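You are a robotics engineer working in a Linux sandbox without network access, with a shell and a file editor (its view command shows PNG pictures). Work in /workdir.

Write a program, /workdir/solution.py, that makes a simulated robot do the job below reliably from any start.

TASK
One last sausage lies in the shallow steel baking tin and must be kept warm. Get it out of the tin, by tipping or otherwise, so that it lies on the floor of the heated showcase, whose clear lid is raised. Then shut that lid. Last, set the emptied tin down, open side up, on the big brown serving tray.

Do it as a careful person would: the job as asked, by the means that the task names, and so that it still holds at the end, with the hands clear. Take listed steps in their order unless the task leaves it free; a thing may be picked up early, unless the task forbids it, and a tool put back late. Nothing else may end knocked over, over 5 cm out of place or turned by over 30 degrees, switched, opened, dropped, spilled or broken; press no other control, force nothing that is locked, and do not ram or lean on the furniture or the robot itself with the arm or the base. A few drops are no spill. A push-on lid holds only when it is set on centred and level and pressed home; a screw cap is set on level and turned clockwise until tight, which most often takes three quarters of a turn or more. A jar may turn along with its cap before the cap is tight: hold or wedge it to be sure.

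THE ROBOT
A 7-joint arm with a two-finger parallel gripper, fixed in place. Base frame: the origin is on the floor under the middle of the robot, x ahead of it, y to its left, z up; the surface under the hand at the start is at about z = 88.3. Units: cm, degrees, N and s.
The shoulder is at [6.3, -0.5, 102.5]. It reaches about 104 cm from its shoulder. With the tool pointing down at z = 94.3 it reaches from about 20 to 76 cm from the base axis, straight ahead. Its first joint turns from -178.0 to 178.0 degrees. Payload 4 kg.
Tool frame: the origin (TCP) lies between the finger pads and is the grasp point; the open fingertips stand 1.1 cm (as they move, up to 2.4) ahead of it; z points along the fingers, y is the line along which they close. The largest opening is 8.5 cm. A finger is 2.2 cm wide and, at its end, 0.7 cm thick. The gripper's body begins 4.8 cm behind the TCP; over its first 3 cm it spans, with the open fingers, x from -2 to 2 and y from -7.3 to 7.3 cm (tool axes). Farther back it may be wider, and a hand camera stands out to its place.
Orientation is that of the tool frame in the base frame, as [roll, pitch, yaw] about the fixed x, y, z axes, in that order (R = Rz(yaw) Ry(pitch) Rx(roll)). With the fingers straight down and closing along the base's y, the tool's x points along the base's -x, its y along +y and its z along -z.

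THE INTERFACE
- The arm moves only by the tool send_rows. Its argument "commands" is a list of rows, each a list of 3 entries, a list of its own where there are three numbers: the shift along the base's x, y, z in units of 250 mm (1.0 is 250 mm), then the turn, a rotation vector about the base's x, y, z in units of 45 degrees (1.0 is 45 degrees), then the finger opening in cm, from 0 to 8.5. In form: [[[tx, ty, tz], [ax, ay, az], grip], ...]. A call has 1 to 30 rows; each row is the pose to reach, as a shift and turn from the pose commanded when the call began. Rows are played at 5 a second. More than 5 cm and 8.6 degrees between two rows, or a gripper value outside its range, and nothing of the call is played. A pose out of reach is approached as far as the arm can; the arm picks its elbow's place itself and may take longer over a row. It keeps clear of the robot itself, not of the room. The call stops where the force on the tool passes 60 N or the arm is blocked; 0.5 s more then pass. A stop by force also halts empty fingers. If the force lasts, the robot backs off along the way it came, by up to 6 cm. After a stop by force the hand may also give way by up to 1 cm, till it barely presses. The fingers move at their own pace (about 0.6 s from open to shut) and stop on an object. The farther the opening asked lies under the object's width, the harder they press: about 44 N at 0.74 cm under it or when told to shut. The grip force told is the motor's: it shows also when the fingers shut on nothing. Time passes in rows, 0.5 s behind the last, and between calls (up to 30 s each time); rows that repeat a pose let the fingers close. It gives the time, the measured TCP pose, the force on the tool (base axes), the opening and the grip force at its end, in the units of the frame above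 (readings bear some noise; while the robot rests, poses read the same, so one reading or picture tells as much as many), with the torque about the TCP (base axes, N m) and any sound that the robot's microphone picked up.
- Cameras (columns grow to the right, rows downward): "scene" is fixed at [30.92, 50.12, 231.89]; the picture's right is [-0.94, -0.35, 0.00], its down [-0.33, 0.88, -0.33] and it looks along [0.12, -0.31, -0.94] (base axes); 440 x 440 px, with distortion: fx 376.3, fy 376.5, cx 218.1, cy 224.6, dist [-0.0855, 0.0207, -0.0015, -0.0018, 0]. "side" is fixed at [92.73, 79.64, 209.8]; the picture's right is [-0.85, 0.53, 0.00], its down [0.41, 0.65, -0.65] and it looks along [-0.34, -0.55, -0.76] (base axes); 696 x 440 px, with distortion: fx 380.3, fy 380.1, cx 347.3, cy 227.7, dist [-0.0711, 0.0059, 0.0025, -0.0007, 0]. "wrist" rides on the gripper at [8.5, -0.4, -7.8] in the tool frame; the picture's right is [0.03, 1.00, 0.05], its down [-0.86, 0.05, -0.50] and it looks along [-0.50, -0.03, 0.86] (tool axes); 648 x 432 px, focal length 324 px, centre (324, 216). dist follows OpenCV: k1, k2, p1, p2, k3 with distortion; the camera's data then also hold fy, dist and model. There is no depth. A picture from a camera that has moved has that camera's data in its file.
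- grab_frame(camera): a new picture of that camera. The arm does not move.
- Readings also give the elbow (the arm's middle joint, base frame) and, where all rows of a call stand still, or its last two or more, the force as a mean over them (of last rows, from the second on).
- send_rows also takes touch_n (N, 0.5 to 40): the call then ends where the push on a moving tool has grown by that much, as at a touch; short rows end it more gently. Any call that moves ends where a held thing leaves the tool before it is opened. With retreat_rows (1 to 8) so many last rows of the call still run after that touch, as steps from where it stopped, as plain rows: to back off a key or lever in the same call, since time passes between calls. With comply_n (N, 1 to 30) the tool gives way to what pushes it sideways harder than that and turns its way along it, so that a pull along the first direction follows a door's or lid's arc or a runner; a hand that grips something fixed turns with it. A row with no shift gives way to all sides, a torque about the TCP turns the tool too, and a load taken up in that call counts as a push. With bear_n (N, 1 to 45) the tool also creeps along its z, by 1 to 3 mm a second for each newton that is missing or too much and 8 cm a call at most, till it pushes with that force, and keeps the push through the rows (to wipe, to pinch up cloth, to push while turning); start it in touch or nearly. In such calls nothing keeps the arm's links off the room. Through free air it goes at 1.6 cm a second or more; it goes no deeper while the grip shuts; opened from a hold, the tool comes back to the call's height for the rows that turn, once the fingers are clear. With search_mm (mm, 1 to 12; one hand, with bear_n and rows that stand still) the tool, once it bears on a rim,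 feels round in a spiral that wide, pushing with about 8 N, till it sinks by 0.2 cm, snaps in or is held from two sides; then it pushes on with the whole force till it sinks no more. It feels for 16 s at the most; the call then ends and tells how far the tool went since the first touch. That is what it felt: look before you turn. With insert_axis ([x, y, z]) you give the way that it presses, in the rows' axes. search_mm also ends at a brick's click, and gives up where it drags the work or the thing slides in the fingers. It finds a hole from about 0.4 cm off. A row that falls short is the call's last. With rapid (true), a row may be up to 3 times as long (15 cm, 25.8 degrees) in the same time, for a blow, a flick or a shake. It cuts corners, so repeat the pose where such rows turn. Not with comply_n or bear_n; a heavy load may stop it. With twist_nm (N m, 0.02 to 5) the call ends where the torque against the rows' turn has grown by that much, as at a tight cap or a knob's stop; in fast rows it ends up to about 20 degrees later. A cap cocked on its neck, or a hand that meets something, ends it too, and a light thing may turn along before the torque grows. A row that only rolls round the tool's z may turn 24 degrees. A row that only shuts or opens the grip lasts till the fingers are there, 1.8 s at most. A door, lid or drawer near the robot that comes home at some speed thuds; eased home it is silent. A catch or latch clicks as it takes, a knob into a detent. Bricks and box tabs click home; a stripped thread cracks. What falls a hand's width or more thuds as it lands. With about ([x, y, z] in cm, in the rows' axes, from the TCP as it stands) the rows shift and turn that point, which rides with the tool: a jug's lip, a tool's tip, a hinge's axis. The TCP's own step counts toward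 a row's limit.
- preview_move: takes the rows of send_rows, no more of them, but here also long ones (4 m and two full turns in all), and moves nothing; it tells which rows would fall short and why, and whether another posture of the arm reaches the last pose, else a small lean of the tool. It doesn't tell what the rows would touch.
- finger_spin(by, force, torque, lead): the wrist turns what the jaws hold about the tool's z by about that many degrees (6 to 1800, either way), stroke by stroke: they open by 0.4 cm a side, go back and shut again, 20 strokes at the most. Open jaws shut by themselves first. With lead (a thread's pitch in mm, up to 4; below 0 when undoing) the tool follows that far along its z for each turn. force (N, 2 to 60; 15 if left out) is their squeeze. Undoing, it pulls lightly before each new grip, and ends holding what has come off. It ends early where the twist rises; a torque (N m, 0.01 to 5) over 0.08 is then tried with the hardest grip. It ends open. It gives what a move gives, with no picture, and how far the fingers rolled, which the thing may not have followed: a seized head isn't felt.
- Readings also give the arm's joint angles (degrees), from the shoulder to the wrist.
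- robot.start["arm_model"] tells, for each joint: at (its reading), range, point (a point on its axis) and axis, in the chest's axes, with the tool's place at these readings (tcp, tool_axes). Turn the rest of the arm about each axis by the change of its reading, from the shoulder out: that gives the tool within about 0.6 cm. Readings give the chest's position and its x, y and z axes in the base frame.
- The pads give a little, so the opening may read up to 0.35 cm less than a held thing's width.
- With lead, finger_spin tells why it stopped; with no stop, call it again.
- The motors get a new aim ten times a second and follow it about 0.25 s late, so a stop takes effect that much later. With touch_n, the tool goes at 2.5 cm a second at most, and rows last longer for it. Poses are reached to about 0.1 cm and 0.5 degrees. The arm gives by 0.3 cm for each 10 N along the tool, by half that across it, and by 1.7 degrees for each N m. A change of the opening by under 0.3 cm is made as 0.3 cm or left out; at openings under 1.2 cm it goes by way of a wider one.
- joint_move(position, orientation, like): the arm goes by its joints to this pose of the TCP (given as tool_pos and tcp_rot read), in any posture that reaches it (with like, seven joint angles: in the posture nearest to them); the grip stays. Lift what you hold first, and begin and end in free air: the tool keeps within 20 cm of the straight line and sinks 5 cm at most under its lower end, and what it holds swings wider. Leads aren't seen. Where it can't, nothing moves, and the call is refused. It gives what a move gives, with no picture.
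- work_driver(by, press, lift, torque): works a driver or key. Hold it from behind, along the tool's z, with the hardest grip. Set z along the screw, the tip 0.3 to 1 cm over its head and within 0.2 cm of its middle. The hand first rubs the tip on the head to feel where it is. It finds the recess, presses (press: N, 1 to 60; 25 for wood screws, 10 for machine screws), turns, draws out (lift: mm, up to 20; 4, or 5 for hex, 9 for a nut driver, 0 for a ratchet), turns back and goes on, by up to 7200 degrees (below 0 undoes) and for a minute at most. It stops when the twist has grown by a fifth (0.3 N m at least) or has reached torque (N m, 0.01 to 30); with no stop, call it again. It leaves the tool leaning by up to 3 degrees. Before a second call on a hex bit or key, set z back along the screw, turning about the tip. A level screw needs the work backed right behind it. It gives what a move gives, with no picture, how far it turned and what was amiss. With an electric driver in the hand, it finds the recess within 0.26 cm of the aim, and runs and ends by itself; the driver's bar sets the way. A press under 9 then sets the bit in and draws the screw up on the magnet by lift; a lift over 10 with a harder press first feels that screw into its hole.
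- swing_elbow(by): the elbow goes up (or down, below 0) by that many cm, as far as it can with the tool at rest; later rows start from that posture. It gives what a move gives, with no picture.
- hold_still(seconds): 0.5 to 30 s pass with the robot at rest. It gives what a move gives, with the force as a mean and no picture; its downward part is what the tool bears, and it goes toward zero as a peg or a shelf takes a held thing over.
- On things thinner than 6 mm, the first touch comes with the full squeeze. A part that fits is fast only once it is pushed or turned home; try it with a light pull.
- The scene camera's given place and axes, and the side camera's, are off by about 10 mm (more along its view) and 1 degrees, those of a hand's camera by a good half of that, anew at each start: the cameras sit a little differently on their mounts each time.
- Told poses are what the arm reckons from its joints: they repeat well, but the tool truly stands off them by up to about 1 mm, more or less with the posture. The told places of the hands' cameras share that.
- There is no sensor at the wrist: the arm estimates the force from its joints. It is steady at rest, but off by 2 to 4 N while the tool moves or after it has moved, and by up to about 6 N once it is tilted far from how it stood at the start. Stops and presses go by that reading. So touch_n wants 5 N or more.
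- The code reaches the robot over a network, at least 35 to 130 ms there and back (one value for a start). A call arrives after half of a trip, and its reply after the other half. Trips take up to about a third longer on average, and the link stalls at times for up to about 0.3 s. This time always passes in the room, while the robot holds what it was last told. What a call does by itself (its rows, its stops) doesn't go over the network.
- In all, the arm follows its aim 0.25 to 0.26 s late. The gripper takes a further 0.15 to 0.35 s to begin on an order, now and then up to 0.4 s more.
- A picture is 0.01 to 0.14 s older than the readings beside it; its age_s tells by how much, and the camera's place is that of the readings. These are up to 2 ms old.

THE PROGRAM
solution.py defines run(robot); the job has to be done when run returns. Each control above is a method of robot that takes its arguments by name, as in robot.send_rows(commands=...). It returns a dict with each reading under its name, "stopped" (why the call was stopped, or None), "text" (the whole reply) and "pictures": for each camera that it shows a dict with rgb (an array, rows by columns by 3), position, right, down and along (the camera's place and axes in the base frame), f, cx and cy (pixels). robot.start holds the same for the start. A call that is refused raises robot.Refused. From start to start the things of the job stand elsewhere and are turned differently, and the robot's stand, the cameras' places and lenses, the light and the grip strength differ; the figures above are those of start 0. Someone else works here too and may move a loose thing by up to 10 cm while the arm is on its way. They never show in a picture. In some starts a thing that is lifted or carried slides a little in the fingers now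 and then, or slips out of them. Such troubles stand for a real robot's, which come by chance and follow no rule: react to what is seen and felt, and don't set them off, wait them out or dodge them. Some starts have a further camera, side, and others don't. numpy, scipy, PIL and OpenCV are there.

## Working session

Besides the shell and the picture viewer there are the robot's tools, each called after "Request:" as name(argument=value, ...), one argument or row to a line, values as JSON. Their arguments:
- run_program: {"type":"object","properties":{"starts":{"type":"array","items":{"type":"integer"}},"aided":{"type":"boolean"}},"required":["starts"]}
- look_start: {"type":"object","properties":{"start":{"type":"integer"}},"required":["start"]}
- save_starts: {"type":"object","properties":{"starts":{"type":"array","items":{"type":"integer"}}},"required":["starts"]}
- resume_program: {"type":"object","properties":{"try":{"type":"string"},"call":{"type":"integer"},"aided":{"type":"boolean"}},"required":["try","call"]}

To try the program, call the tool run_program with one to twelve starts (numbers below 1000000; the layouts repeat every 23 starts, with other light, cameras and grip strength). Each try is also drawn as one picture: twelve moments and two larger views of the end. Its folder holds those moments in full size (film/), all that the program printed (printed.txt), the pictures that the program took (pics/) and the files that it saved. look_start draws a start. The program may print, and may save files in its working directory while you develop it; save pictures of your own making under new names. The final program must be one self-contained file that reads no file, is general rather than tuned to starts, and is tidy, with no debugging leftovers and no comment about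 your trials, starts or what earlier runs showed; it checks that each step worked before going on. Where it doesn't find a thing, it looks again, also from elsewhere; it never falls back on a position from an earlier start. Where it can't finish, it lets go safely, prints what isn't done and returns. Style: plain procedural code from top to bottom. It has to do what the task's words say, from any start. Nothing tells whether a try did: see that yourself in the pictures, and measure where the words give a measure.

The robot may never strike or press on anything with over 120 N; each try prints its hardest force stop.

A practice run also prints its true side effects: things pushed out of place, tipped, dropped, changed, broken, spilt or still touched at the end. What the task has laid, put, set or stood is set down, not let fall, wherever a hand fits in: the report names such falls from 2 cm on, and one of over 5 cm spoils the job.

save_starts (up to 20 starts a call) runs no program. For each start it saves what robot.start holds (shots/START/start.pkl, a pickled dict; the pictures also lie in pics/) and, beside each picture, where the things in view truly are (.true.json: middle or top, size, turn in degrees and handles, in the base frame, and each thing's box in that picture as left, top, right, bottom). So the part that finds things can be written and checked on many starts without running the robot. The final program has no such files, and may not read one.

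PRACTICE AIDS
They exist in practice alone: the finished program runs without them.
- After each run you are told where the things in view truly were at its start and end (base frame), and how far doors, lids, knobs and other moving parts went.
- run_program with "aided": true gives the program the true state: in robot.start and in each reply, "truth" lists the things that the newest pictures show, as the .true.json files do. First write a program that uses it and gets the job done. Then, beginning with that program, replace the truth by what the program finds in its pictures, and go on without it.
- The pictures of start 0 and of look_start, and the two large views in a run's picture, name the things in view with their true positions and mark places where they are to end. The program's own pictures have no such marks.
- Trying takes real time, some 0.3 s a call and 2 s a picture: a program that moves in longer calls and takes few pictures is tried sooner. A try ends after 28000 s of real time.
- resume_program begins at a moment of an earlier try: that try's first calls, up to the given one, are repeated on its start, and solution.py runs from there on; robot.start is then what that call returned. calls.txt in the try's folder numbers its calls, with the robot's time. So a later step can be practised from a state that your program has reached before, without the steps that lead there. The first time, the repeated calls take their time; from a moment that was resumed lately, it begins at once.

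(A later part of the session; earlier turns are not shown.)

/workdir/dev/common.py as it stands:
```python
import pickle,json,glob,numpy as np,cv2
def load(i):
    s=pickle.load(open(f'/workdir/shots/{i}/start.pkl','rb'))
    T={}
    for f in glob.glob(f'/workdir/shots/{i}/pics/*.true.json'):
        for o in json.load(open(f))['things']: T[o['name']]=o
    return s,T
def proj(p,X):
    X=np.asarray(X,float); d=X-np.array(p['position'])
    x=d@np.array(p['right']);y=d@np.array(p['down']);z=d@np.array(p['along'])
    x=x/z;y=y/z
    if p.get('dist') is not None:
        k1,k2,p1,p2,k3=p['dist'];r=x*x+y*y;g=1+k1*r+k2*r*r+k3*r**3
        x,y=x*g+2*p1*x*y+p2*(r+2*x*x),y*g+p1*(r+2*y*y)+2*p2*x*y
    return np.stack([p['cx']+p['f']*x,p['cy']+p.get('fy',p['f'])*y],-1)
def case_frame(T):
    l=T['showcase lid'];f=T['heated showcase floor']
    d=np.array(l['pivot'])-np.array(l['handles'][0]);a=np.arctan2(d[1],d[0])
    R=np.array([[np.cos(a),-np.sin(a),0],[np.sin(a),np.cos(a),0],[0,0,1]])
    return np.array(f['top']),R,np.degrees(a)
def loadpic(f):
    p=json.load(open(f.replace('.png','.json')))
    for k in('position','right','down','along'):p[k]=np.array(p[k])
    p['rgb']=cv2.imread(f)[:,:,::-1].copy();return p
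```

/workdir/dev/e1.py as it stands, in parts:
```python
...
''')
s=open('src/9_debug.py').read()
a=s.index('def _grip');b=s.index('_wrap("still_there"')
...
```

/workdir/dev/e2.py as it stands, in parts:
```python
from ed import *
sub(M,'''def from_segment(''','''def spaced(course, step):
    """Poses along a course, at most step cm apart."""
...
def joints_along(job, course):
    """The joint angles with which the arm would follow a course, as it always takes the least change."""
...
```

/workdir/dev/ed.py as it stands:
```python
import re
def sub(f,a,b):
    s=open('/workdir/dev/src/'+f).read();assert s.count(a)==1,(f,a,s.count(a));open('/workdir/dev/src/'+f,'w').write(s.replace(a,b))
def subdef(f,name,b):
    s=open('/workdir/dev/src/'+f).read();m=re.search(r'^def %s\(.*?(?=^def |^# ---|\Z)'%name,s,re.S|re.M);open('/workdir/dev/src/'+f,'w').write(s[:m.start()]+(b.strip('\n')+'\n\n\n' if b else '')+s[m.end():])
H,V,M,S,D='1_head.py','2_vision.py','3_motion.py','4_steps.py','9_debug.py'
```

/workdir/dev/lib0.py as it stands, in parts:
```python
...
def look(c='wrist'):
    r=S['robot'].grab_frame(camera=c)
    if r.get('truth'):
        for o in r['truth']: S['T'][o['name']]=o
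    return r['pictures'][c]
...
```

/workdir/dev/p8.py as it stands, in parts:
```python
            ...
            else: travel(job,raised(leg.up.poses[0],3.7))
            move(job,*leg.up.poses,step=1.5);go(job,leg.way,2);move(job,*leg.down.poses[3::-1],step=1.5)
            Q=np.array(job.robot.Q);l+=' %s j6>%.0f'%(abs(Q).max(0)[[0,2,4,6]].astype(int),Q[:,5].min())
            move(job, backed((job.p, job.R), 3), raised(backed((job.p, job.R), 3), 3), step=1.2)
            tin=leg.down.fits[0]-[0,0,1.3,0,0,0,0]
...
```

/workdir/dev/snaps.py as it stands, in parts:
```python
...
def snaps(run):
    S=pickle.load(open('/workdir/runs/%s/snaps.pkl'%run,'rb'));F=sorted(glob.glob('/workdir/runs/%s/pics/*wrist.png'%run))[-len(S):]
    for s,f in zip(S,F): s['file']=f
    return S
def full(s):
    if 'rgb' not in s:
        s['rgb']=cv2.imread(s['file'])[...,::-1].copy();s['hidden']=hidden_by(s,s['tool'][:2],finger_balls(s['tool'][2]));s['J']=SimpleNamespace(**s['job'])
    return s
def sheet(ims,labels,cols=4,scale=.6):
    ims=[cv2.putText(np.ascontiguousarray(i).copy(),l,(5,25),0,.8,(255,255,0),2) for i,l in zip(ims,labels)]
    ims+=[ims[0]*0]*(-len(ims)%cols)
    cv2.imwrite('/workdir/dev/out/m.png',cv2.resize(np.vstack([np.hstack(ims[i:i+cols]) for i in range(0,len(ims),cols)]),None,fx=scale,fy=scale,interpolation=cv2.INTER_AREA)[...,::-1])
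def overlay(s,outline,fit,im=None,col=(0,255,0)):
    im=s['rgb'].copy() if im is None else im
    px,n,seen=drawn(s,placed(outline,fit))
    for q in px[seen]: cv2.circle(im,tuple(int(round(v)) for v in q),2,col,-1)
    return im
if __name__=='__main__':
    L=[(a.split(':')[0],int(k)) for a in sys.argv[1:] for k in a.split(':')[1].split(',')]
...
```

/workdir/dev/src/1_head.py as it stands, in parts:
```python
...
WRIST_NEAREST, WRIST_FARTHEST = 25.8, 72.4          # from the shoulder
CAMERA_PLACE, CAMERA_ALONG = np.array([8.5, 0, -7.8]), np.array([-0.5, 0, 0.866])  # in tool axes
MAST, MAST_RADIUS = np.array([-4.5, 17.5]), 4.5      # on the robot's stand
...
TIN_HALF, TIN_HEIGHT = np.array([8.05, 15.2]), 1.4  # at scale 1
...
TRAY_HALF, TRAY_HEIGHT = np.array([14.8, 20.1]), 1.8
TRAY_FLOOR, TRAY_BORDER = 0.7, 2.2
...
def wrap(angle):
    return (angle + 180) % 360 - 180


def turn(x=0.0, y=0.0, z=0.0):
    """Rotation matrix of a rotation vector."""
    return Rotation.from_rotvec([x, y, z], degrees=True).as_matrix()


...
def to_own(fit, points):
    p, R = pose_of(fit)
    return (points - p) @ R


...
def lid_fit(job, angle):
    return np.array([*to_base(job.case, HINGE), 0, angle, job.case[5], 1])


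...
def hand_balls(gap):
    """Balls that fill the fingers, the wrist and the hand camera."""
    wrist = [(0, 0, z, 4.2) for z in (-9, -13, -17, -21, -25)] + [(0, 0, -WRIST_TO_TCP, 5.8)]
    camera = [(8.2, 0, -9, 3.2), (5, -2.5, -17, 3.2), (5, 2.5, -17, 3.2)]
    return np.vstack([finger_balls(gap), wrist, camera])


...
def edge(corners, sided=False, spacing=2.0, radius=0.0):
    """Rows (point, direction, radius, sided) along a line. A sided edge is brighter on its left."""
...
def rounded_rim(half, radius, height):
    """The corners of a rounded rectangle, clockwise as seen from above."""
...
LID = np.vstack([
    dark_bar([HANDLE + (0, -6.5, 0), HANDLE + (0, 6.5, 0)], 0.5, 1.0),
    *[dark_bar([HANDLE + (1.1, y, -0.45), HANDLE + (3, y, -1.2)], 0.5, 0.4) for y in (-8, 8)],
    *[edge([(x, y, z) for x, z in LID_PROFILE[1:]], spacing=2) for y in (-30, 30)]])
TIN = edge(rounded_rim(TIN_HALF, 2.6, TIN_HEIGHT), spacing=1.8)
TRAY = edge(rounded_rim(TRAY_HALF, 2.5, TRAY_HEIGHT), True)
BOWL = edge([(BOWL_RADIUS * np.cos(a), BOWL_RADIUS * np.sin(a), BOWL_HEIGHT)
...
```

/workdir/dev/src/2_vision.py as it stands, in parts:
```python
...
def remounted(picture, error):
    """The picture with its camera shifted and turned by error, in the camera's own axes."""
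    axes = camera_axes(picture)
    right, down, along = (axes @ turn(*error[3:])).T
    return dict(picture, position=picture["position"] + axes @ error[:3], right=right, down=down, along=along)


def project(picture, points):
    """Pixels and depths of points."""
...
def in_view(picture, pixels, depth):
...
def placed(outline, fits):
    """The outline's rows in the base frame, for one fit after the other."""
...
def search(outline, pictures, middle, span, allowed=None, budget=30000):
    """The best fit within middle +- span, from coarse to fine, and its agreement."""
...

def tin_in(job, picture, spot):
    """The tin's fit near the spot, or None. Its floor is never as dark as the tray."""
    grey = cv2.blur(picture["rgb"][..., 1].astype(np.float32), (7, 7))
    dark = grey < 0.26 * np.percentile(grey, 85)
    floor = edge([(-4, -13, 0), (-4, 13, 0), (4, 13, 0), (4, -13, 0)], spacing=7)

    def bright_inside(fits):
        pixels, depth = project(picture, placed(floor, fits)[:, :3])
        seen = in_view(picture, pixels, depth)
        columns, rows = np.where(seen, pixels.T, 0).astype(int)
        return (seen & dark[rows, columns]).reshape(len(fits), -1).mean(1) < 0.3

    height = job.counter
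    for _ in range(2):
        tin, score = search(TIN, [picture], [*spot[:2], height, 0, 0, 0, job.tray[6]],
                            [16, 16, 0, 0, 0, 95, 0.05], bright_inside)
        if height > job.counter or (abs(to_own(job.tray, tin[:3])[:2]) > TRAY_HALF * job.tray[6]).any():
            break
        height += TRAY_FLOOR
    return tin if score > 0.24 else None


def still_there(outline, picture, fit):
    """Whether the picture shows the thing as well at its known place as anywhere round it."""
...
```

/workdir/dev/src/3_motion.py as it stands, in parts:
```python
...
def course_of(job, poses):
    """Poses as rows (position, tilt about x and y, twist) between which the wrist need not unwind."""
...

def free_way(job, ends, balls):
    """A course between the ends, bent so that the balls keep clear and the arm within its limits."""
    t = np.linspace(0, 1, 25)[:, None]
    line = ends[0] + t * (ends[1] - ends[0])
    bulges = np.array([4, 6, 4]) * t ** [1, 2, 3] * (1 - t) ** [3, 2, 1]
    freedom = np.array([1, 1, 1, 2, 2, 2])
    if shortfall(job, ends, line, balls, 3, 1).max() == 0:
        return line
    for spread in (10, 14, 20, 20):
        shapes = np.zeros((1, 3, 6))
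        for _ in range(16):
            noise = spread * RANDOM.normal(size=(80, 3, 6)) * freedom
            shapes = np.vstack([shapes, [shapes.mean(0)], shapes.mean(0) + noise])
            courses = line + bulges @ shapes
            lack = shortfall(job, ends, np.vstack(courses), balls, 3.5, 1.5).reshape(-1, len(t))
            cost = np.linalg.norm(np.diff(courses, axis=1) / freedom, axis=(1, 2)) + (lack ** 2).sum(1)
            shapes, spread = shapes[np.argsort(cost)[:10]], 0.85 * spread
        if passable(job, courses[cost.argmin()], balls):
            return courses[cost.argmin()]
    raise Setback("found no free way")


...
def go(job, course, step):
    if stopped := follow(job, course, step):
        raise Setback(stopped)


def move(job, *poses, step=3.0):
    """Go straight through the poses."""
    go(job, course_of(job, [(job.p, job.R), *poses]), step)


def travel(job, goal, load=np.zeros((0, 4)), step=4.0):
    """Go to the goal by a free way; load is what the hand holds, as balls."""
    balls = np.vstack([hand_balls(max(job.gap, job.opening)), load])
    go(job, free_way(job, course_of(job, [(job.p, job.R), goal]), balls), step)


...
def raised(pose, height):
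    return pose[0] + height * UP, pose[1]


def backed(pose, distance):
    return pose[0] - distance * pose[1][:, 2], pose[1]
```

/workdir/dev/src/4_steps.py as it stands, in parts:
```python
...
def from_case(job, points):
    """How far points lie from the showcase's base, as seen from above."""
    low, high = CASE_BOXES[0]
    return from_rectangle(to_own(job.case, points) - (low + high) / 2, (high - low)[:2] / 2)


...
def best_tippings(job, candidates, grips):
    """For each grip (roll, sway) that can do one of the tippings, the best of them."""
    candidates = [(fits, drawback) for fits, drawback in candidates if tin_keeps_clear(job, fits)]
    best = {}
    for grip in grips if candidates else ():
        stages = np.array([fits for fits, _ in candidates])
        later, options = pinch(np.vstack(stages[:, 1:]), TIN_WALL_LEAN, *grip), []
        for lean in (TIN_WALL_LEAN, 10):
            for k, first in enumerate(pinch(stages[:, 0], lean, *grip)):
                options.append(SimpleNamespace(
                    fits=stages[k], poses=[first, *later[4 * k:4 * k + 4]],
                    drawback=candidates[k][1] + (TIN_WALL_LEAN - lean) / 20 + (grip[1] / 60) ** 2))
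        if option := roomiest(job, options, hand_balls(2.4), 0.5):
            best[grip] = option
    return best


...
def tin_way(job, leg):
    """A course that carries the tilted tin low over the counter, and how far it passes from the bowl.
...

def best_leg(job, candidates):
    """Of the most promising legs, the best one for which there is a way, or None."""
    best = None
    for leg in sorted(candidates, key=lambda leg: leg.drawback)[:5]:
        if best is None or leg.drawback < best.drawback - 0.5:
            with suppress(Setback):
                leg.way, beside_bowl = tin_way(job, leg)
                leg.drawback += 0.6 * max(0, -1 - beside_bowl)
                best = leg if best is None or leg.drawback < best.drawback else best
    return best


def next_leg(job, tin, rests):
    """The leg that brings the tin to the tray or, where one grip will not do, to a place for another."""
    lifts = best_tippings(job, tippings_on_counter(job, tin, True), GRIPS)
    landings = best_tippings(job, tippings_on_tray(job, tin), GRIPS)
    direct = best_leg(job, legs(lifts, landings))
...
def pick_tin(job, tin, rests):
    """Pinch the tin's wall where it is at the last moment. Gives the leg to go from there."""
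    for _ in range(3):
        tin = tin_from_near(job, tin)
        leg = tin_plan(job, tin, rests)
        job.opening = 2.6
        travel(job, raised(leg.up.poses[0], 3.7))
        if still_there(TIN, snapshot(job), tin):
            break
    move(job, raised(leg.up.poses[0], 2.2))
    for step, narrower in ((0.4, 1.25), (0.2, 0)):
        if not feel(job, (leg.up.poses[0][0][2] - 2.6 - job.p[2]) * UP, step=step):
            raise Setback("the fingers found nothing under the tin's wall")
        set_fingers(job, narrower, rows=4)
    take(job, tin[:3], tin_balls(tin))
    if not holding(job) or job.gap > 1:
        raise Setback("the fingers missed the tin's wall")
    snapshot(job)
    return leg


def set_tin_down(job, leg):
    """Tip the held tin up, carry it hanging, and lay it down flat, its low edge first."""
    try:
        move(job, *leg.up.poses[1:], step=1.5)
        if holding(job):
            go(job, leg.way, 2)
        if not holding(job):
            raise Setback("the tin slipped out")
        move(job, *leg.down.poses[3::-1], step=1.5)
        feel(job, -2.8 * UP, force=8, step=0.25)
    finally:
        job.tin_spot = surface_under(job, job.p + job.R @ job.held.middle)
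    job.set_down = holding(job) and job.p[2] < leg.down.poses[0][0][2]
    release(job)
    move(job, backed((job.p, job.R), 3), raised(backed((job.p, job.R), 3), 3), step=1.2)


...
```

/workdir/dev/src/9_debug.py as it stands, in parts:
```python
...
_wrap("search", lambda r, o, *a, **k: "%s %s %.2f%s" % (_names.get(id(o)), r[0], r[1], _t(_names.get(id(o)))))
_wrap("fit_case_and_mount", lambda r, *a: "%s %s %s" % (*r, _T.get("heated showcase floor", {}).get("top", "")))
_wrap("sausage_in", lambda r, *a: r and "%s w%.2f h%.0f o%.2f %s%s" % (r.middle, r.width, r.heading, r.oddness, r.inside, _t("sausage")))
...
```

```bash
cd /workdir/dev; cat > e3.py <<'EOF'
from ed import *
sub(H,'''CAMERA_PLACE, CAMERA_ALONG =''','''JOINTS_EASY = np.array([110, 70, 75, 144, 105, 116, 165])
JOINTS_MOST = np.array([150, 85, 135, 145.5, 150, 117.5, 177])
CAMERA_PLACE, CAMERA_ALONG =''')
sub(M,'''def from_segment(''','''def strain(job, course):
    """How awkward a course from here is for the joints: 0 not at all, over 1 too much."""
    most = abs(joints_along(job, course)).max(0)
    return max(0, *(most - JOINTS_EASY) / (JOINTS_MOST - JOINTS_EASY))


def from_segment(''')
sub(S,"fits=stages[k], poses=[first, *later[4 * k:4 * k + 4]],","fits=stages[k], poses=[raised(first, 3), first, *later[4 * k:4 * k + 4]],")
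subdef(S,'best_leg','''
def best_leg(job, candidates):
    """Of the most promising legs, the best one that the arm can follow from where it is, or None."""
    best = None
    for leg in sorted(candidates, key=lambda leg: leg.drawback)[:10]:
        if best is None or leg.drawback < best.drawback - 0.5:
            with suppress(Setback):
                leg.way, beside_bowl = tin_way(job, leg)
                up, down = course_of(job, leg.up.poses), course_of(job, leg.down.poses[::-1])
                leg.approach = free_way(job, leg.up.poses[0], hand_balls(job.gap))
                awkward = strain(job, np.vstack([leg.approach, up, leg.way, down]))
                leg.drawback += 0.6 * max(0, -1 - beside_bowl) + 2 * awkward
                if awkward < 1 and (best is None or leg.drawback < best.drawback):
                    best = leg
    return best
''')
sub(M,'''def free_way(job, ends, balls):
    """A course between the ends, bent so that the balls keep clear and the arm within its limits."""
''','''def free_way(job, goal, balls):
    """A course from here to the goal, bent so that the balls keep clear and the arm within its limits."""
    ends = course_of(job, [(job.p, job.R), goal])
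''')
sub(M,"free_way(job, course_of(job, [(job.p, job.R), goal]), balls), step)","free_way(job, goal, balls), step)")
sub(S,"travel(job, raised(leg.up.poses[0], 3.7))","go(job, leg.approach, 4)")
sub(S,"    move(job, raised(leg.up.poses[0], 2.2))\n","")
sub(S,"(leg.up.poses[0][0][2] - 2.6 - job.p[2])","(leg.up.poses[1][0][2] - 2.6 - job.p[2])")
sub(S,"*leg.up.poses[1:], step","*leg.up.poses[2:], step")
sub(S,"*leg.down.poses[3::-1], step","*leg.down.poses[4:0:-1], step")
sub(S,"job.p[2] < leg.down.poses[0][0][2]","job.p[2] < leg.down.poses[1][0][2]")
sub(S,"move(job, backed((job.p, job.R), 3), raised(backed((job.p, job.R), 3), 3), step=1.2)","move(job, backed((job.p, job.R), 2), leg.down.poses[0], step=1.2)")
s=open('p8.py').read()
s=s.replace("*leg.down.poses[3::-1]","*leg.down.poses[4:0:-1]").replace("move(job, backed((job.p, job.R), 3), raised(backed((job.p, job.R), 3), 3), step=1.2)","move(job, backed((job.p, job.R), 1),leg.down.poses[0], step=1.2)")
open('p8.py','w').write(s)
for f in ('p4.py','src/9_debug.py'):
    s=open(f).read();open(f,'w').write(s)
EOF
python3 e3.py
export OMP_NUM_THREADS=1; (python3 p8.py 0 2 56 > out/a0.txt 2>&1 & python3 p8.py 1 2 56 > out/a1.txt 2>&1; wait); sort -n -s -k1,1 out/a0.txt out/a1.txt
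```

```text
0 | t56 (-90, 0):8 d7 [43 17 31 52] j6>36 | t56 F(90, -30):11 d3 [39 55 76 93] j6>24 16s
0 | t56 F(90, -30):10 d4 [ 39 52 74 141] j6>16 4s
1 | t56 F(90, 40):2 d8 [63 18 77 98] j6>32 | t56 F(90, -50):9 d4 [ 90 49 50 125] j6>22 13s
1 | t56 F(90, 40):3 d8 [63 15 81 94] j6>19 | t56 F(90, -50):9 d4 [100 73 39 109] j6>-13 14s
2 | t56 (-90, -10):1 d7 [ 22 37 40 102] j6>31 | t56 (90, -40):2 d4 [ 76 95 90 168] j6>2 18s
2 | t56 (90, -20):1 d5 [ 42 20 46 137] j6>41 8s
3 | t56 (-90, 20):-0 d9 [ 52 77 35 148] j6>35 | t56 F(90, -10):0 d10 [ 45 59 45 109] j6>38 30s
3 | t56 (-90, 20):-7 d10 [ 38 42 60 160] j6>43 15s
4 | t56 F(90, 10):3 d12 [45 12 35 88] j6>42 | t56 F(-90, 30):1 d8 [ 65 62 80 175] j6>42 19s
4 | t56 F(90, -30):2 d10 [119 109 50 150] j6>17 13s
5 | t56 (90, 10):0 d8 [53 84 38 81] j6>36 | t56 (90, -30):4 d4 [ 57 43 47 142] j6>16 15s
5 | t56 F(90, 10):-1 d7 [29 20 43 87] j6>27 | t56 F(90, -40):1 d4 [ 69 32 38 132] j6>17 12s
6 | t56 (90, 30):1 d6 [ 54 64 81 134] j6>46 7s
6 | t56 (90, 20):3 d7 [59 58 33 49] j6>48 | t56 (90, 30):1 d5 [ 56 65 84 134] j6>51 23s
7 | t56 (-90, 0):4 d10 [75 48 37 87] j6>38 | t56 (-90, 20):1 d5 [56 35 47 74] j6>36 12s
7 | t56 (-90, -10):4 d7 [39 14 38 79] j6>45 | t56 (-90, 20):1 d4 [ 87 68 75 133] j6>26 12s
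8 | t56 (-90, -10):6 d10 [70 13 28 61] j6>45 | t56 F(90, -30):4 d8 [58 24 53 64] j6>21 13s
8 | t56 F(90, -40):4 d6 [ 93 79 71 160] j6>8 4s
9 | t56 (-90, 10):9 d10 [62 14 41 71] j6>33 | t56 (-90, 30):5 d8 [ 79 28 51 117] j6>17 13s
9 | t56 F(90, -10):4 d10 [ 58 23 34 100] j6>28 | t56 F(-90, 30):2 d8 [ 34 11 55 159] j6>40 14s
10 | t56 F(90, 10):10 d9 [43 14 39 79] j6>42 | t56 F(-90, 30):2 d5 [ 55 41 72 162] j6>41 15s
10 | t56 (-90, 40):4 d6 [ 48 39 75 172] j6>44 4s
11 | t56 (-90, 30):1 d8 [ 27 14 60 114] j6>22 4s
11 | t56 (-90, 30):1 d7 [ 28 7 55 129] j6>34 4s
12 | t56 (-90, 30):2 d6 [ 29 30 63 159] j6>39 5s
12 | t56 (-90, 30):1 d6 [ 27 24 60 166] j6>19 5s
13 | t56 F(-90, 20):3 d5 [ 75 36 51 150] j6>27 4s
13 | t56 (-90, 20):-0 d3 [49 24 42 85] j6>27 4s
14 | t56 (90, 20):6 d9 [ 75 42 45 103] j6>22 | t56 F(90, -40):6 d7 [109 89 84 158] j6>2 13s
14 | t56 (90, 30):3 d11 [ 69 41 73 101] j6>18 | t56 F(90, -40):7 d10 [110 95 97 158] j6>1 10s
15 | t56 (-90, 50):1 d5 [110 118 110 121] j6>22 4s
15 | t56 (90, -40):1 d5 [ 53 29 66 158] j6>23 6s
16 | t56 F(90, 40):1 d4 [ 53 32 60 118] j6>22 7s
16 | t56 (90, -20):1 d4 [51 45 44 95] j6>26 4s
17 | t56 F(-90, 20):4 d1 [ 56 20 47 141] j6>26 5s
17 | t56 (-90, 20):5 d2 [ 66 52 58 129] j6>44 5s
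18 | t56 F(90, 0):-0 d8 [83 18 40 81] j6>33 | t56 (90, -50):6 d5 [ 77 72 101 156] j6>-73 14s
18 | t56 F(-90, -10):4 d9 [ 77 24 24 144] j6>30 | t56 (90, -40):5 d7 [105 62 67 155] j6>8 15s
19 | t56 (-90, 10):1 d12 [ 37 67 40 139] j6>31 | t56 F(-90, 40):1 d10 [ 45 25 70 168] j6>9 14s
19 | t48 (-90, -10):10 d11 [44 10 20 84] j6>24 | t48 (90, -10):17 d10 [ 15 30 19 143] j6>44 | t56 (-90, 50):0 d8 [106 113 116 129] j6>40 37s
20 | t56 (90, -50):1 d8 [ 33 23 77 172] j6>44 4s
20 | t56 (90, -40):1 d7 [ 37 32 75 170] j6>44 6s
21 | t56 (-90, 40):3 d7 [ 36 42 77 173] j6>41 6s
21 | t56 (-90, 30):1 d7 [ 48 59 83 162] j6>42 6s
22 | t56 (-90, 10):0 d9 [ 62 55 69 103] j6>25 17s
22 | t56 F(90, 10):7 d6 [39 14 30 91] j6>47 | t56 F(-90, 30):1 d5 [ 54 54 76 169] j6>46 27s
```

```bash
cd /workdir/dev; python3 - <<'EOF'
from common import *
print([ (round(load(i)[1]['baking tray']['size'][0]/30.7,3), round(load(i)[1]['serving tray']['size'][0]/40.3,3)) for i in range(23)])
EOF
ls ../runs/*/snaps.pkl | wc -l; grep -h "search serving" ../runs/019_*/log.txt | sed 's/  */ /g' | cut -c1-120 | head -12; grep -n "snapshot" ../runs/019_start51/log.txt | sed -n 18,40p | tr '\n' ' '; python3 snaps.py 019_start51:20,21,22,24,25,26,27,28,29,30,31,32
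```

```text
[(1.0, 1.0), (1.0, 0.998), (1.013, 1.012), (1.065, 1.065), (1.029, 1.027), (0.987, 0.985), (0.987, 0.988), (1.049, 1.047), (1.033, 1.032), (1.013, 1.012), (0.997, 0.998), (1.072, 1.072), (1.039, 1.037), (1.091, 1.092), (0.977, 0.978), (0.98, 0.98), (1.059, 1.06), (1.026, 1.027), (1.062, 1.062), (1.055, 1.055), (0.964, 0.965), (0.964, 0.965), (1.124, 1.124)]
24
t38 search serving tray [76.35 33.34 88.48 0. 0. 3.53 1.07] 0.62 TRUE [76.0, 33.3, 89.3] yaw -86.0 tilt 0 (10s)
t145 search serving tray [76.24 33.38 88.48 0. 0. 3.55 1.07] 0.57 TRUE [76.0, 33.3, 89.3] yaw -86.0 tilt 0 (1s)
t238 search serving tray [76.24 33.34 88.48 0. 0. 3.51 1.06] 0.57 TRUE [76.0, 33.3, 89.3] yaw -86.0 tilt 0 (1s)
t301 search serving tray [76.24 33.49 88.48 0. 0. 3.49 1.07] 0.56 TRUE [76.0, 33.3, 89.3] yaw -86.0 tilt 0 (1s)
t373 search serving tray [76.25 33.35 88.48 0. 0. 3.6 1.06] 0.57 TRUE [76.0, 33.3, 89.3] yaw -86.0 tilt 0 (1s)
t40 search serving tray [85.37 28.24 88.16 0. 0. 65.42 0.99] 0.59 TRUE [85.6, 28.5, 89.0] yaw -25.0 tilt 0 (6s)
t165 search serving tray [85.78 28.5 88.16 0. 0. 65.02 0.98] 0.55 TRUE [85.6, 28.5, 89.0] yaw -25.0 tilt 0 (1s)
t230 search serving tray [85.8 28.44 88.16 0. 0. 64.69 0.98] 0.55 TRUE [85.6, 28.5, 89.0] yaw -25.0 tilt 0 (1s)
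t277 search serving tray [85.8 28.45 88.16 0. 0. 65.12 0.98] 0.55 TRUE [85.6, 28.5, 89.0] yaw -25.0 tilt 0 (1s)
t352 search serving tray [85.75 28.4 88.16 0. 0. 65.7 0.98] 0.54 TRUE [85.6, 28.5, 89.0] yaw -25.0 tilt 0 (1s)
t399 search serving tray [85.78 28.57 88.16 0. 0. 65.1 0.98] 0.53 TRUE [85.6, 28.6, 89.0] yaw -25.0 tilt 0 (1s)
t37 search serving tray [ 77.8 37.18 88.2 0. 0. -48.81 1.05] 0.57 TRUE [77.7, 37.0, 89.2] yaw 41.0 tilt 0 (6s)
82:t192 snapshot 18 (1s) 91:t202 snapshot 19 (1s) 100:t230 snapshot 20 (1s) 103:t236 snapshot 21 (1s) 107:t240 snapshot 22 (1s) 110:t242 snapshot 23 (1s) 113:t246 snapshot 24 (1s) 116:t250 snapshot 25 (1s) 120:t254 snapshot 26 (1s) 123:t257 snapshot 27 (1s) 126:t261 snapshot 28 (1s) 129:t264 snapshot 29 (1s) 133:t268 snapshot 30 (1s) 138:t277 snapshot 31 (1s) 141:t284 snapshot 32 (1s) 145:t288 snapshot 33 (1s) 148:t292 snapshot 34 (1s) 154:t303 snapshot 35 (1s) 163:t312 snapshot 36 (1s) 172:t352 snapshot 37 (1s) 175:t356 snapshot 38 (1s) 179:t360 snapshot 39 (1s) 183:t368 snapshot 40 (1s) 
```

View /workdir/dev/out/m.png

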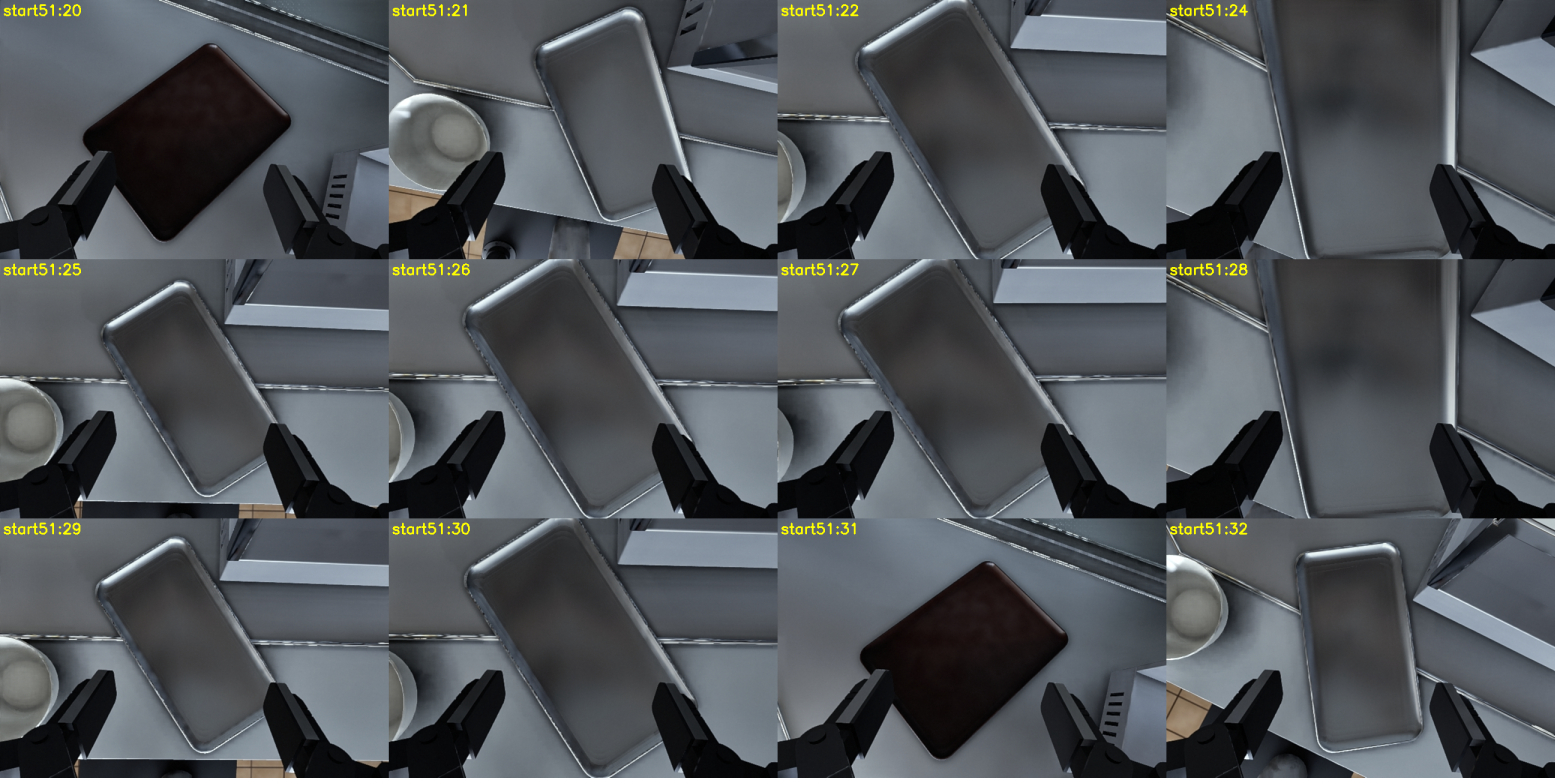

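```bash
cd /workdir/dev; cat > t5.py <<'EOF'
from snaps import *
import snaps as sn, os, re, time
_em=edge_maps
def cached(p,r):
    c=p.setdefault('cache',{})
    if r not in c: c[r]=_em(p,r)
    return c[r]
sn.edge_maps=cached
def tinset(pattern='0*'):
    out=[]
    for d in sorted(glob.glob('/workdir/runs/%s/snaps.pkl'%pattern)):
        run=d.split('/')[-2]
        try: S=snaps(run)
        except Exception as e: continue
        for k,s in enumerate(S):
            J=s['job'];t=s['truth'].get('baking tray')
            if not t or J.get('case') is None or J.get('tray') is None or J['lid']>3 or t['tilt']>4: continue
            true=np.array([*t['centre'][:2],J['counter'],0,0,wrap(2*(t['yaw']+90))/2,t['size'][0]/30.7])
            if t['centre'][2]-s['truth'].get('heated showcase floor',{'top':[0,0,J['case'][2]]})['top'][2]>-7.55: true[2]+=.7
            s['true']=true;s['id']='%s:%d'%(run,k+1);h=s['tool'][0][2]-J['counter']
            aim=s['position']+s['along']*(J['counter']-s['position'][2])/s['along'][2];s['aim']=aim;dist=np.linalg.norm(aim-s['position'])
            s['kind']='pinch' if s['tool'][2]<1 else 'hover' if h<10 and s['tool'][2]<3 else 'lid' if s['tool'][2]<5 else 'tray' if dist>47 else 'look' if abs(aim-true[:3])[:2].max()<15 else 'none'
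            s['dist']=dist;out.append(s)
    return out
def err(f,t):
    d=to_own(t,f[:3]);return np.array([d[0],d[1],wrap(2*(f[5]-t[5]))/2,100*(f[6]-t[6])])
def outline(long,short,corner):
    c=np.array(rounded_rim(TIN_HALF,2.6,TIN_HEIGHT));rows=[]
    for a,b in zip(c,c[1:]):
        L=np.linalg.norm(b-a);rows.append(edge([a,b],spacing=long if L>20 else short if L>5 else corner))
    return np.vstack(rows)
if __name__=='__main__':
    D=tinset();from collections import Counter;print(Counter(s['kind'] for s in D))
    for s in D[int(sys.argv[1])::2]:
        if s['kind'] not in('look','none','tray'): continue
        full(s);J=s['J'];l='%s %s %.0f'%(s['id'],s['kind'],s['dist'])
        for O in (outline(1.8,1.8,1.8),outline(2.2,.9,1.8),outline(2.2,1.1,.5)):
            sn.TIN_SEEN=O;f,sc=tin_in(J,s,s['aim']);l+=' | %.2f %s'%(sc,' '.join('%.1f'%v for v in err(f,s['true'])))
        print(l,flush=True);s.pop('cache',0)
EOF
cp src/2_vision.py /tmp/v.py; python3 - <<'EOF'
from ed import *
subdef(V,'tin_in','''
def tin_in(job, picture, spot):
    """The tin's fit near the spot, or None. Its floor lies beside the showcase and is never as dark as the tray."""
    grey = cv2.blur(picture["rgb"][..., 1].astype(np.float32), (7, 7))
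    dark = grey < 0.26 * np.percentile(grey, 85)
    floor = edge([(-4, -13, 0), (-4, 13, 0), (4, 13, 0), (4, -13, 0)], spacing=7)

    def possible(fits):
        pixels, depth = project(picture, placed(floor, fits)[:, :3])
        seen = in_view(picture, pixels, depth)
        columns, rows = np.where(seen, pixels.T, 0).astype(int)
        beside = from_case(job, placed(TIN[::3], fits)[:, :3]).reshape(len(fits), -1).min(1) > -1
        return beside & ((seen & dark[rows, columns]).reshape(len(fits), -1).mean(1) < 0.3)

    height = job.counter
    for _ in range(2):
        tin, score = search(TIN_SEEN, [picture], [*spot[:2], height, 0, 0, 0, job.tray[6]],
                            [16, 16, 0, 0, 0, 95, 0.025], possible)
        if height > job.counter or (abs(to_own(job.tray, tin[:3])[:2]) > TRAY_HALF * job.tray[6]).any():
            break
        height += TRAY_FLOOR
    return tin, score
''')
EOF
export OMP_NUM_THREADS=1; time (timeout 560 python3 t5.py 0 > out/a0.txt 2>&1 & timeout 560 python3 t5.py 1 > out/a1.txt 2>&1; wait); head -1 out/a0.txt; cat out/a0.txt out/a1.txt | wc -l
```

```text
Counter({'look': 171, 'hover': 66, 'tray': 60, 'lid': 45, 'none': 35, 'pinch': 17})
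20
real	0m0.549s
user	0m0.916s
sys	0m0.154s
```

```bash
cd /workdir/dev; tail -5 out/a0.txt; sed -i "s/            s\['true'\]=true;/            s['true']=true;J['tray']=np.array(J['tray']);/" t5.py; python3 - <<'EOF'
from t5 import *
from collections import Counter
print(Counter((s['id'][:3],len(s['job']['tray']),len(s['job']['case'])) for s in tinset()))
EOF
```

```text
  File "<string>", line 420, in tin_in
  File "<string>", line 326, in search
  File "<string>", line 412, in possible
  File "<string>", line 221, in project
TypeError: cannot unpack non-iterable numpy.float64 object
Counter({('011', 7, 7): 223, ('019', 7, 7): 112, ('010', 7, 7): 59})
```

```bash
cd /workdir/dev; sed -i "s/s\['dist'\]/s['range']/g" t5.py; export OMP_NUM_THREADS=1; time (timeout 570 python3 t5.py 0 > out/a0.txt 2>&1 & timeout 570 python3 t5.py 1 > out/a1.txt 2>&1; wait); cat out/a0.txt out/a1.txt | wc -l; cat > t6.py <<'EOF'
import numpy as np,sys
np.set_printoptions(precision=2,suppress=True,linewidth=200)
R=[l.strip().split(' | ') for f in sys.argv[1:] for l in open(f) if '|' in l]
for v in range(1,len(R[0])):
    X=np.array([r[v].split() for r in R],float);look=np.array(['look' in r[0] for r in R]);ids=np.array([r[0] for r in R])
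    good=(abs(X[:,1])<.6)&(abs(X[:,2])<.9)&(abs(X[:,3])<2.5);wrong=(abs(X[:,1:3]).max(1)>3)|(abs(X[:,3])>10)
    print(v,'look good %d/%d'%((good&look).sum(),look.sum()),'scores',np.percentile(X[good&look,0],[0,2,10,50]),'rms',np.sqrt((X[good&look,1:]**2).mean(0)),'wrong scores',np.sort(X[wrong,0])[::-1][:8])
    for i in np.flatnonzero(look&~good): print('    ',ids[i],X[i])
EOF
python3 t6.py out/a0.txt out/a1.txt
```

```text
268
1 look good 155/171 scores [0.23 0.26 0.29 0.39] rms [0.14 0.2  0.55 1.04] wrong scores [0.22 0.21 0.2  0.2  0.2  0.2  0.2  0.2 ]
     010_start39:24 look 30 [ 0.39 -1.1  -0.5  -0.1  -2.7 ]
     011_start49:16 look 33 [ 0.32 -1.4   0.2  -0.3   2.4 ]
     011_start61:30 look 34 [ 0.2 10.2 -8.3  0.4  1.3]
     011_start61:32 look 20 [ 0.19 10.1  -5.2   0.2   0.8 ]
     019_start51:24 look 20 [ 0.2  0.1  1.5 -0.  -2.6]
     019_start51:28 look 20 [ 0.21  0.1   1.6  -0.3  -2.4 ]
     019_start64:17 look 19 [ 0.35 -1.4  -0.    0.2   0.3 ]
     011_start49:25 look 32 [ 0.35 -1.   -0.    0.2  -1.6 ]
     011_start51:36 look 20 [ 0.2  0.1  1.7  0.2 -1.9]
     011_start53:28 look 31 [ 0.4 -1.3 -0.4 -0.6 -1. ]
     011_start61:19 look 20 [ 0.17  1.3  11.9   0.8  -2.5 ]
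     011_start61:21 look 20 [ 0.18 10.4  -8.9   0.1  -2.6 ]
     011_start61:25 look 20 [ 0.19 10.3  -7.1   0.6  -2.4 ]
     011_start61:35 look 34 [ 0.19  1.6  -8.8   0.9   1.6 ]
     011_start62:28 look 18 [ 0.17  0.1  -2.2  -0.3  -0.1 ]
     019_start51:33 look 20 [ 0.18  0.1   1.8   0.   -2.1 ]
2 look good 158/171 scores [0.21 0.24 0.27 0.38] rms [0.14 0.21 0.6  1.01] wrong scores [0.29 0.2  0.19 0.19 0.18 0.18 0.17 0.17]
     011_start61:20 look 32 [  0.29   3.3    3.1  -89.5   -1.5 ]
     011_start61:30 look 34 [  0.15   3.6  -11.5  -89.6   -2.8 ]
     011_start61:32 look 20 [  0.16   3.6   -6.9  -89.7   -2.8 ]
     019_start51:24 look 20 [ 0.19  0.1   1.7   0.5  -2.1 ]
     019_start51:28 look 20 [ 0.19  0.1   2.2  -0.6  -0.2 ]
     011_start49:25 look 32 [ 0.35 -1.1  -0.    0.8  -2.2 ]
     011_start51:36 look 20 [ 0.16  0.1   2.   -0.6  -0.6 ]
     011_start61:19 look 20 [  0.15   3.2   -0.4  -89.7   -0.4 ]
     011_start61:21 look 20 [  0.15   3.2    1.4  -89.3   -1.  ]
     011_start61:25 look 20 [  0.15   3.6   -6.7  -88.7   -2.6 ]
     011_start61:35 look 34 [  0.15   3.4  -12.1  -88.6   -2.  ]
     011_start62:28 look 18 [ 0.12  7.6  -8.4  89.9  -0.4 ]
     019_start51:33 look 20 [  0.17   8.   -11.4  -34.7   -2.1 ]
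3 look good 161/171 scores [0.11 0.23 0.26 0.37] rms [0.14 0.2  0.54 1.1 ] wrong scores [0.21 0.18 0.18 0.17 0.17 0.16 0.16 0.16]
     011_start61:30 look 34 [ 0.15  1.4  17.5   0.6   1.1 ]
     011_start61:32 look 20 [ 0.14  3.3  -7.3  89.4  -0.9 ]
     019_start51:24 look 20 [ 0.17  0.1   1.9   0.3  -1.6 ]
     019_start51:28 look 20 [ 0.17  0.2   2.2   0.6  -0.3 ]
     011_start51:36 look 20 [ 0.14  0.1   1.6   0.   -2.1 ]
     011_start61:19 look 20 [ 0.13  1.3   0.4  -0.1  -1.9 ]
     011_start61:21 look 20 [ 0.13 10.3  -6.9   0.6  -1.6 ]
     011_start61:25 look 20 [  0.14  10.1  -10.3    0.7    1.  ]
     011_start61:35 look 34 [ 0.14  1.4  10.7   0.2   2.2 ]
     019_start51:33 look 20 [ 0.16  0.    1.8  -0.5  -1.5 ]
real	6m23.887s
user	11m11.653s
sys	0m22.965s
```

```bash
cd /workdir/dev; python3 - <<'EOF'
from ed import *
sub(H,'''TRAY = edge(rounded_rim(TRAY_HALF''','''TIN_SEEN = np.vstack([TIN, TIN[abs(TIN[:, 1]) > 12.5]])                         # its ends count twice
TRAY = edge(rounded_rim(TRAY_HALF''')
sub(V,"    return tin, score\n","    return tin if score > 0.22 else None\n")
from t5 import *
D=tinset('019*');P=[s for s in D if s['kind']=='hover'][:20]
sheet([overlay(full(s),TIN,s['true']) for s in P],[s['id'][4:] for s in P],cols=5,scale=.48)
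EOF
```

```text
(no output)
```

View /workdir/dev/out/m.png

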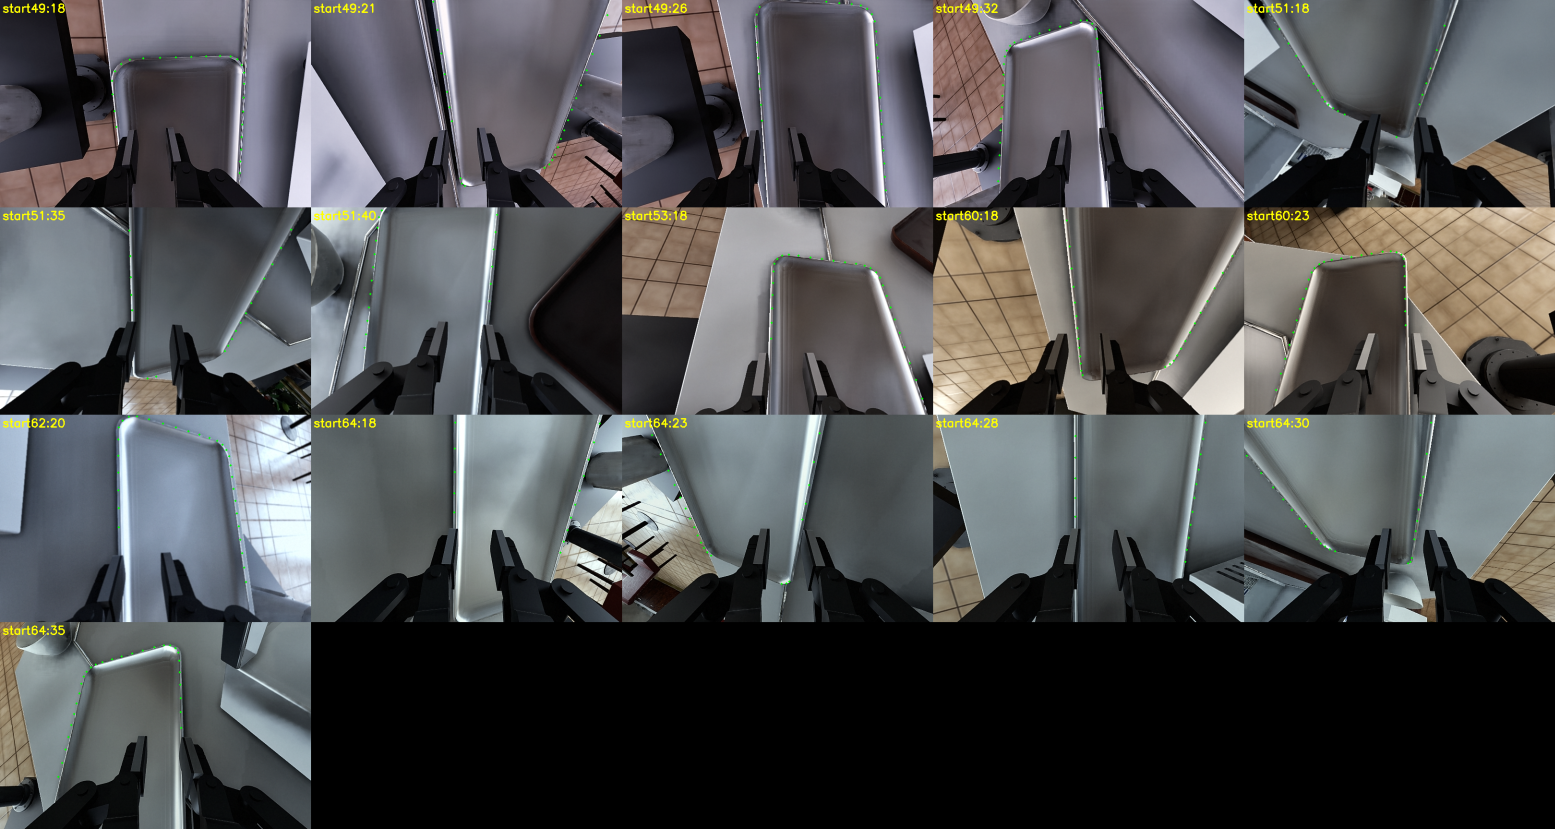

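```bash
cd /workdir/dev; cat > t7.py <<'EOF'
from t5 import *
rng=np.random.default_rng(0)
for s in [s for s in tinset() if s['kind'] in('hover','pinch')][int(sys.argv[1])::2]:
    full(s);t=s['true']
    for kind in range(4):
        d=[0,0] if kind==0 else [0,rng.choice([-1,1])*rng.uniform(4,10)] if kind==1 else [rng.choice([-1,1])*rng.uniform(1,2),rng.choice([-1,1])*rng.uniform(3,10)] if kind==2 else turn(z=rng.uniform(0,360))[:2,0]*rng.uniform(3,10)
        fit=t+[*(turn(z=t[5])[:2,:2]@d+rng.normal(size=2)*.15),0,0,0,rng.normal()*.5,rng.normal()*.008]
        h=search(TIN_SEEN,[s],fit,[.5,.5,.3,0,0,1.5,0])[1];f,b=search(TIN_SEEN,[s],fit,[11,11,0,0,0,20,0],budget=8000);e=err(f,fit)
        print(s['id'],s['kind'],kind,'%.3f %.3f %.1f %.1f'%(h,b,e[0],e[1]),flush=True)
    s.pop('cache')
EOF
export OMP_NUM_THREADS=1; time (timeout 570 python3 t7.py 0 > out/a0.txt 2>&1 & timeout 570 python3 t7.py 1 > out/a1.txt 2>&1; wait); python3 - <<'EOF'
import numpy as np
R=[l.split() for f in('out/a0.txt','out/a1.txt') for l in open(f)]
K=np.array([r[1] for r in R]);X=np.array([r[2:] for r in R],float)
for kind in('hover','pinch'):
  for mn in(.04,.06,.08):
    for ratio in(.93,.85,.75):
        ok=(X[:,1]>mn)&((X[:,1]>ratio*X[:,2])|((abs(X[:,3])<.7)&(abs(X[:,4])<2)))
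        ok2=(X[:,1]>mn)&((X[:,1]>ratio*X[:,2]))
        print(kind,mn,ratio,['%d(%d)/%d'%(ok[(K==kind)&(X[:,0]==k)].sum(),ok2[(K==kind)&(X[:,0]==k)].sum(),((K==kind)&(X[:,0]==k)).sum()) for k in range(4)])
EOF
```

```text
hover 0.04 0.93 ['52(50)/66', '5(3)/66', '0(0)/66', '1(1)/66']
hover 0.04 0.85 ['57(55)/66', '16(15)/66', '1(1)/66', '1(1)/66']
hover 0.04 0.75 ['62(62)/66', '32(32)/66', '2(2)/66', '2(2)/66']
hover 0.06 0.93 ['52(50)/66', '5(3)/66', '0(0)/66', '1(1)/66']
hover 0.06 0.85 ['57(55)/66', '16(15)/66', '1(1)/66', '1(1)/66']
hover 0.06 0.75 ['62(62)/66', '32(32)/66', '2(2)/66', '2(2)/66']
hover 0.08 0.93 ['52(50)/66', '5(3)/66', '0(0)/66', '1(1)/66']
hover 0.08 0.85 ['57(55)/66', '16(15)/66', '1(1)/66', '1(1)/66']
hover 0.08 0.75 ['62(62)/66', '32(32)/66', '2(2)/66', '2(2)/66']
pinch 0.04 0.93 ['9(9)/17', '0(0)/17', '0(0)/17', '0(0)/17']
pinch 0.04 0.85 ['10(10)/17', '2(2)/17', '0(0)/17', '0(0)/17']
pinch 0.04 0.75 ['13(13)/17', '4(4)/17', '0(0)/17', '0(0)/17']
pinch 0.06 0.93 ['9(9)/17', '0(0)/17', '0(0)/17', '0(0)/17']
pinch 0.06 0.85 ['10(10)/17', '2(2)/17', '0(0)/17', '0(0)/17']
pinch 0.06 0.75 ['13(13)/17', '4(4)/17', '0(0)/17', '0(0)/17']
pinch 0.08 0.93 ['9(9)/17', '0(0)/17', '0(0)/17', '0(0)/17']
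pinch 0.08 0.85 ['10(10)/17', '2(2)/17', '0(0)/17', '0(0)/17']
pinch 0.08 0.75 ['13(13)/17', '3(3)/17', '0(0)/17', '0(0)/17']
real	2m9.278s
user	3m22.826s
sys	0m6.272s
```

```bash
cd /workdir/dev; grep -H "search showcase lid" ../runs/01[19]_*/log.txt | sed 's/  */ /g; s/..\/runs\///; s/\/log.txt//' | awk '{gsub(/[\[\]]/," "); print $1,$9,$12,$14}' | awk -F: '{a[$1]=a[$1]" | "$2} END{for(k in a)print k,a[k]}' | sort; python3 - <<'EOF'
from snaps import *
ims=[];L=[]
for r in('011_start66','019_start64','019_start62'):
    S=snaps(r);J=full(S[7])['J'];a=S[6]['truth']['showcase lid']['now']
    for k in(2,3,5,6):
        s=full(S[k]);s=remounted(s,J.mount) if k<6 else s
        ims.append(overlay(s,LID,lid_fit(J,-2.6),overlay(s,LID,lid_fit(J,a)),(255,0,0)));L.append(r+':%d'%(k+1))
sheet(ims,L)
EOF
```

```text
011_start47  | t70 60.45 0.29 60.5 | t124 60.43 0.27 60.5 | t125 60.36 0.40 60.5 | t147 -0.24 0.24 -0.0
011_start49  | t58 71.94 0.42 71.9 | t112 71.82 0.39 71.9 | t114 71.82 0.64 71.9 | t137 -0.15 0.38 -0.0
011_start51  | t60 61. 0.42 61.3 | t128 61.07 0.45 61.3 | t129 61.03 0.55 61.3 | t152 -0.21 0.37 -0.0
011_start53  | t58 57.96 0.23 58.0 | t112 58.06 0.25 58.0 | t113 58.05 0.33 58.0 | t135 0.09 0.46 -0.0
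011_start59  | t61 57.91 0.22 58.0 | t119 57.99 0.23 58.0 | t121 57.99 0.30 58.0 | t142 -0.04 0.40 -0.0
011_start61  | t59 61.01 0.34 61.1 | t113 60.95 0.27 61.1 | t114 60.97 0.45 61.1 | t136 -0.2 0.42 -0.0
011_start62  | t57 60.83 0.41 60.6 | t118 60.87 0.32 60.6 | t119 60.88 0.58 60.6 | t141 0.45 0.27 -0.0
011_start63  | t59 55.89 0.37 56.0 | t116 56.01 0.33 56.0 | t118 56.02 0.53 56.0 | t139 -0.18 0.32 -0.0
011_start65  | t60 63.16 0.31 63.1 | t112 62.07 0.25 63.1 | t113 63.1 0.34 63.1 | t136 -0.27 0.35 -0.0
011_start66  | t57 -2.65 0.27 70.4
019_start49  | t57 71.86 0.42 71.9 | t111 71.87 0.40 71.9 | t112 71.86 0.65 71.9 | t135 -0.05 0.43 -0.0
019_start51  | t59 60.99 0.39 61.3 | t130 61.09 0.33 61.3 | t131 60.99 0.45 61.3 | t154 -0.2 0.36 -0.0
019_start53  | t56 57.91 0.28 58.0 | t110 58.07 0.27 58.0 | t111 58.07 0.38 58.0 | t133 0.05 0.45 -0.0
019_start60  | t56 68.9 0.41 68.9 | t110 68.74 0.35 68.9 | t112 68.7 0.63 68.9 | t136 0.17 0.46 -0.0
019_start62  | t58 60.89 0.41 60.6 | t150 61.07 0.34 60.6 | t151 60.94 0.58 60.6 | t176 0.4 0.29 -0.0
019_start64  | t57 61.28 0.33 61.2 | t113 61.17 0.35 61.2 | t115 61.18 0.45 61.2 | t137 -0.07 0.44 -0.0
```

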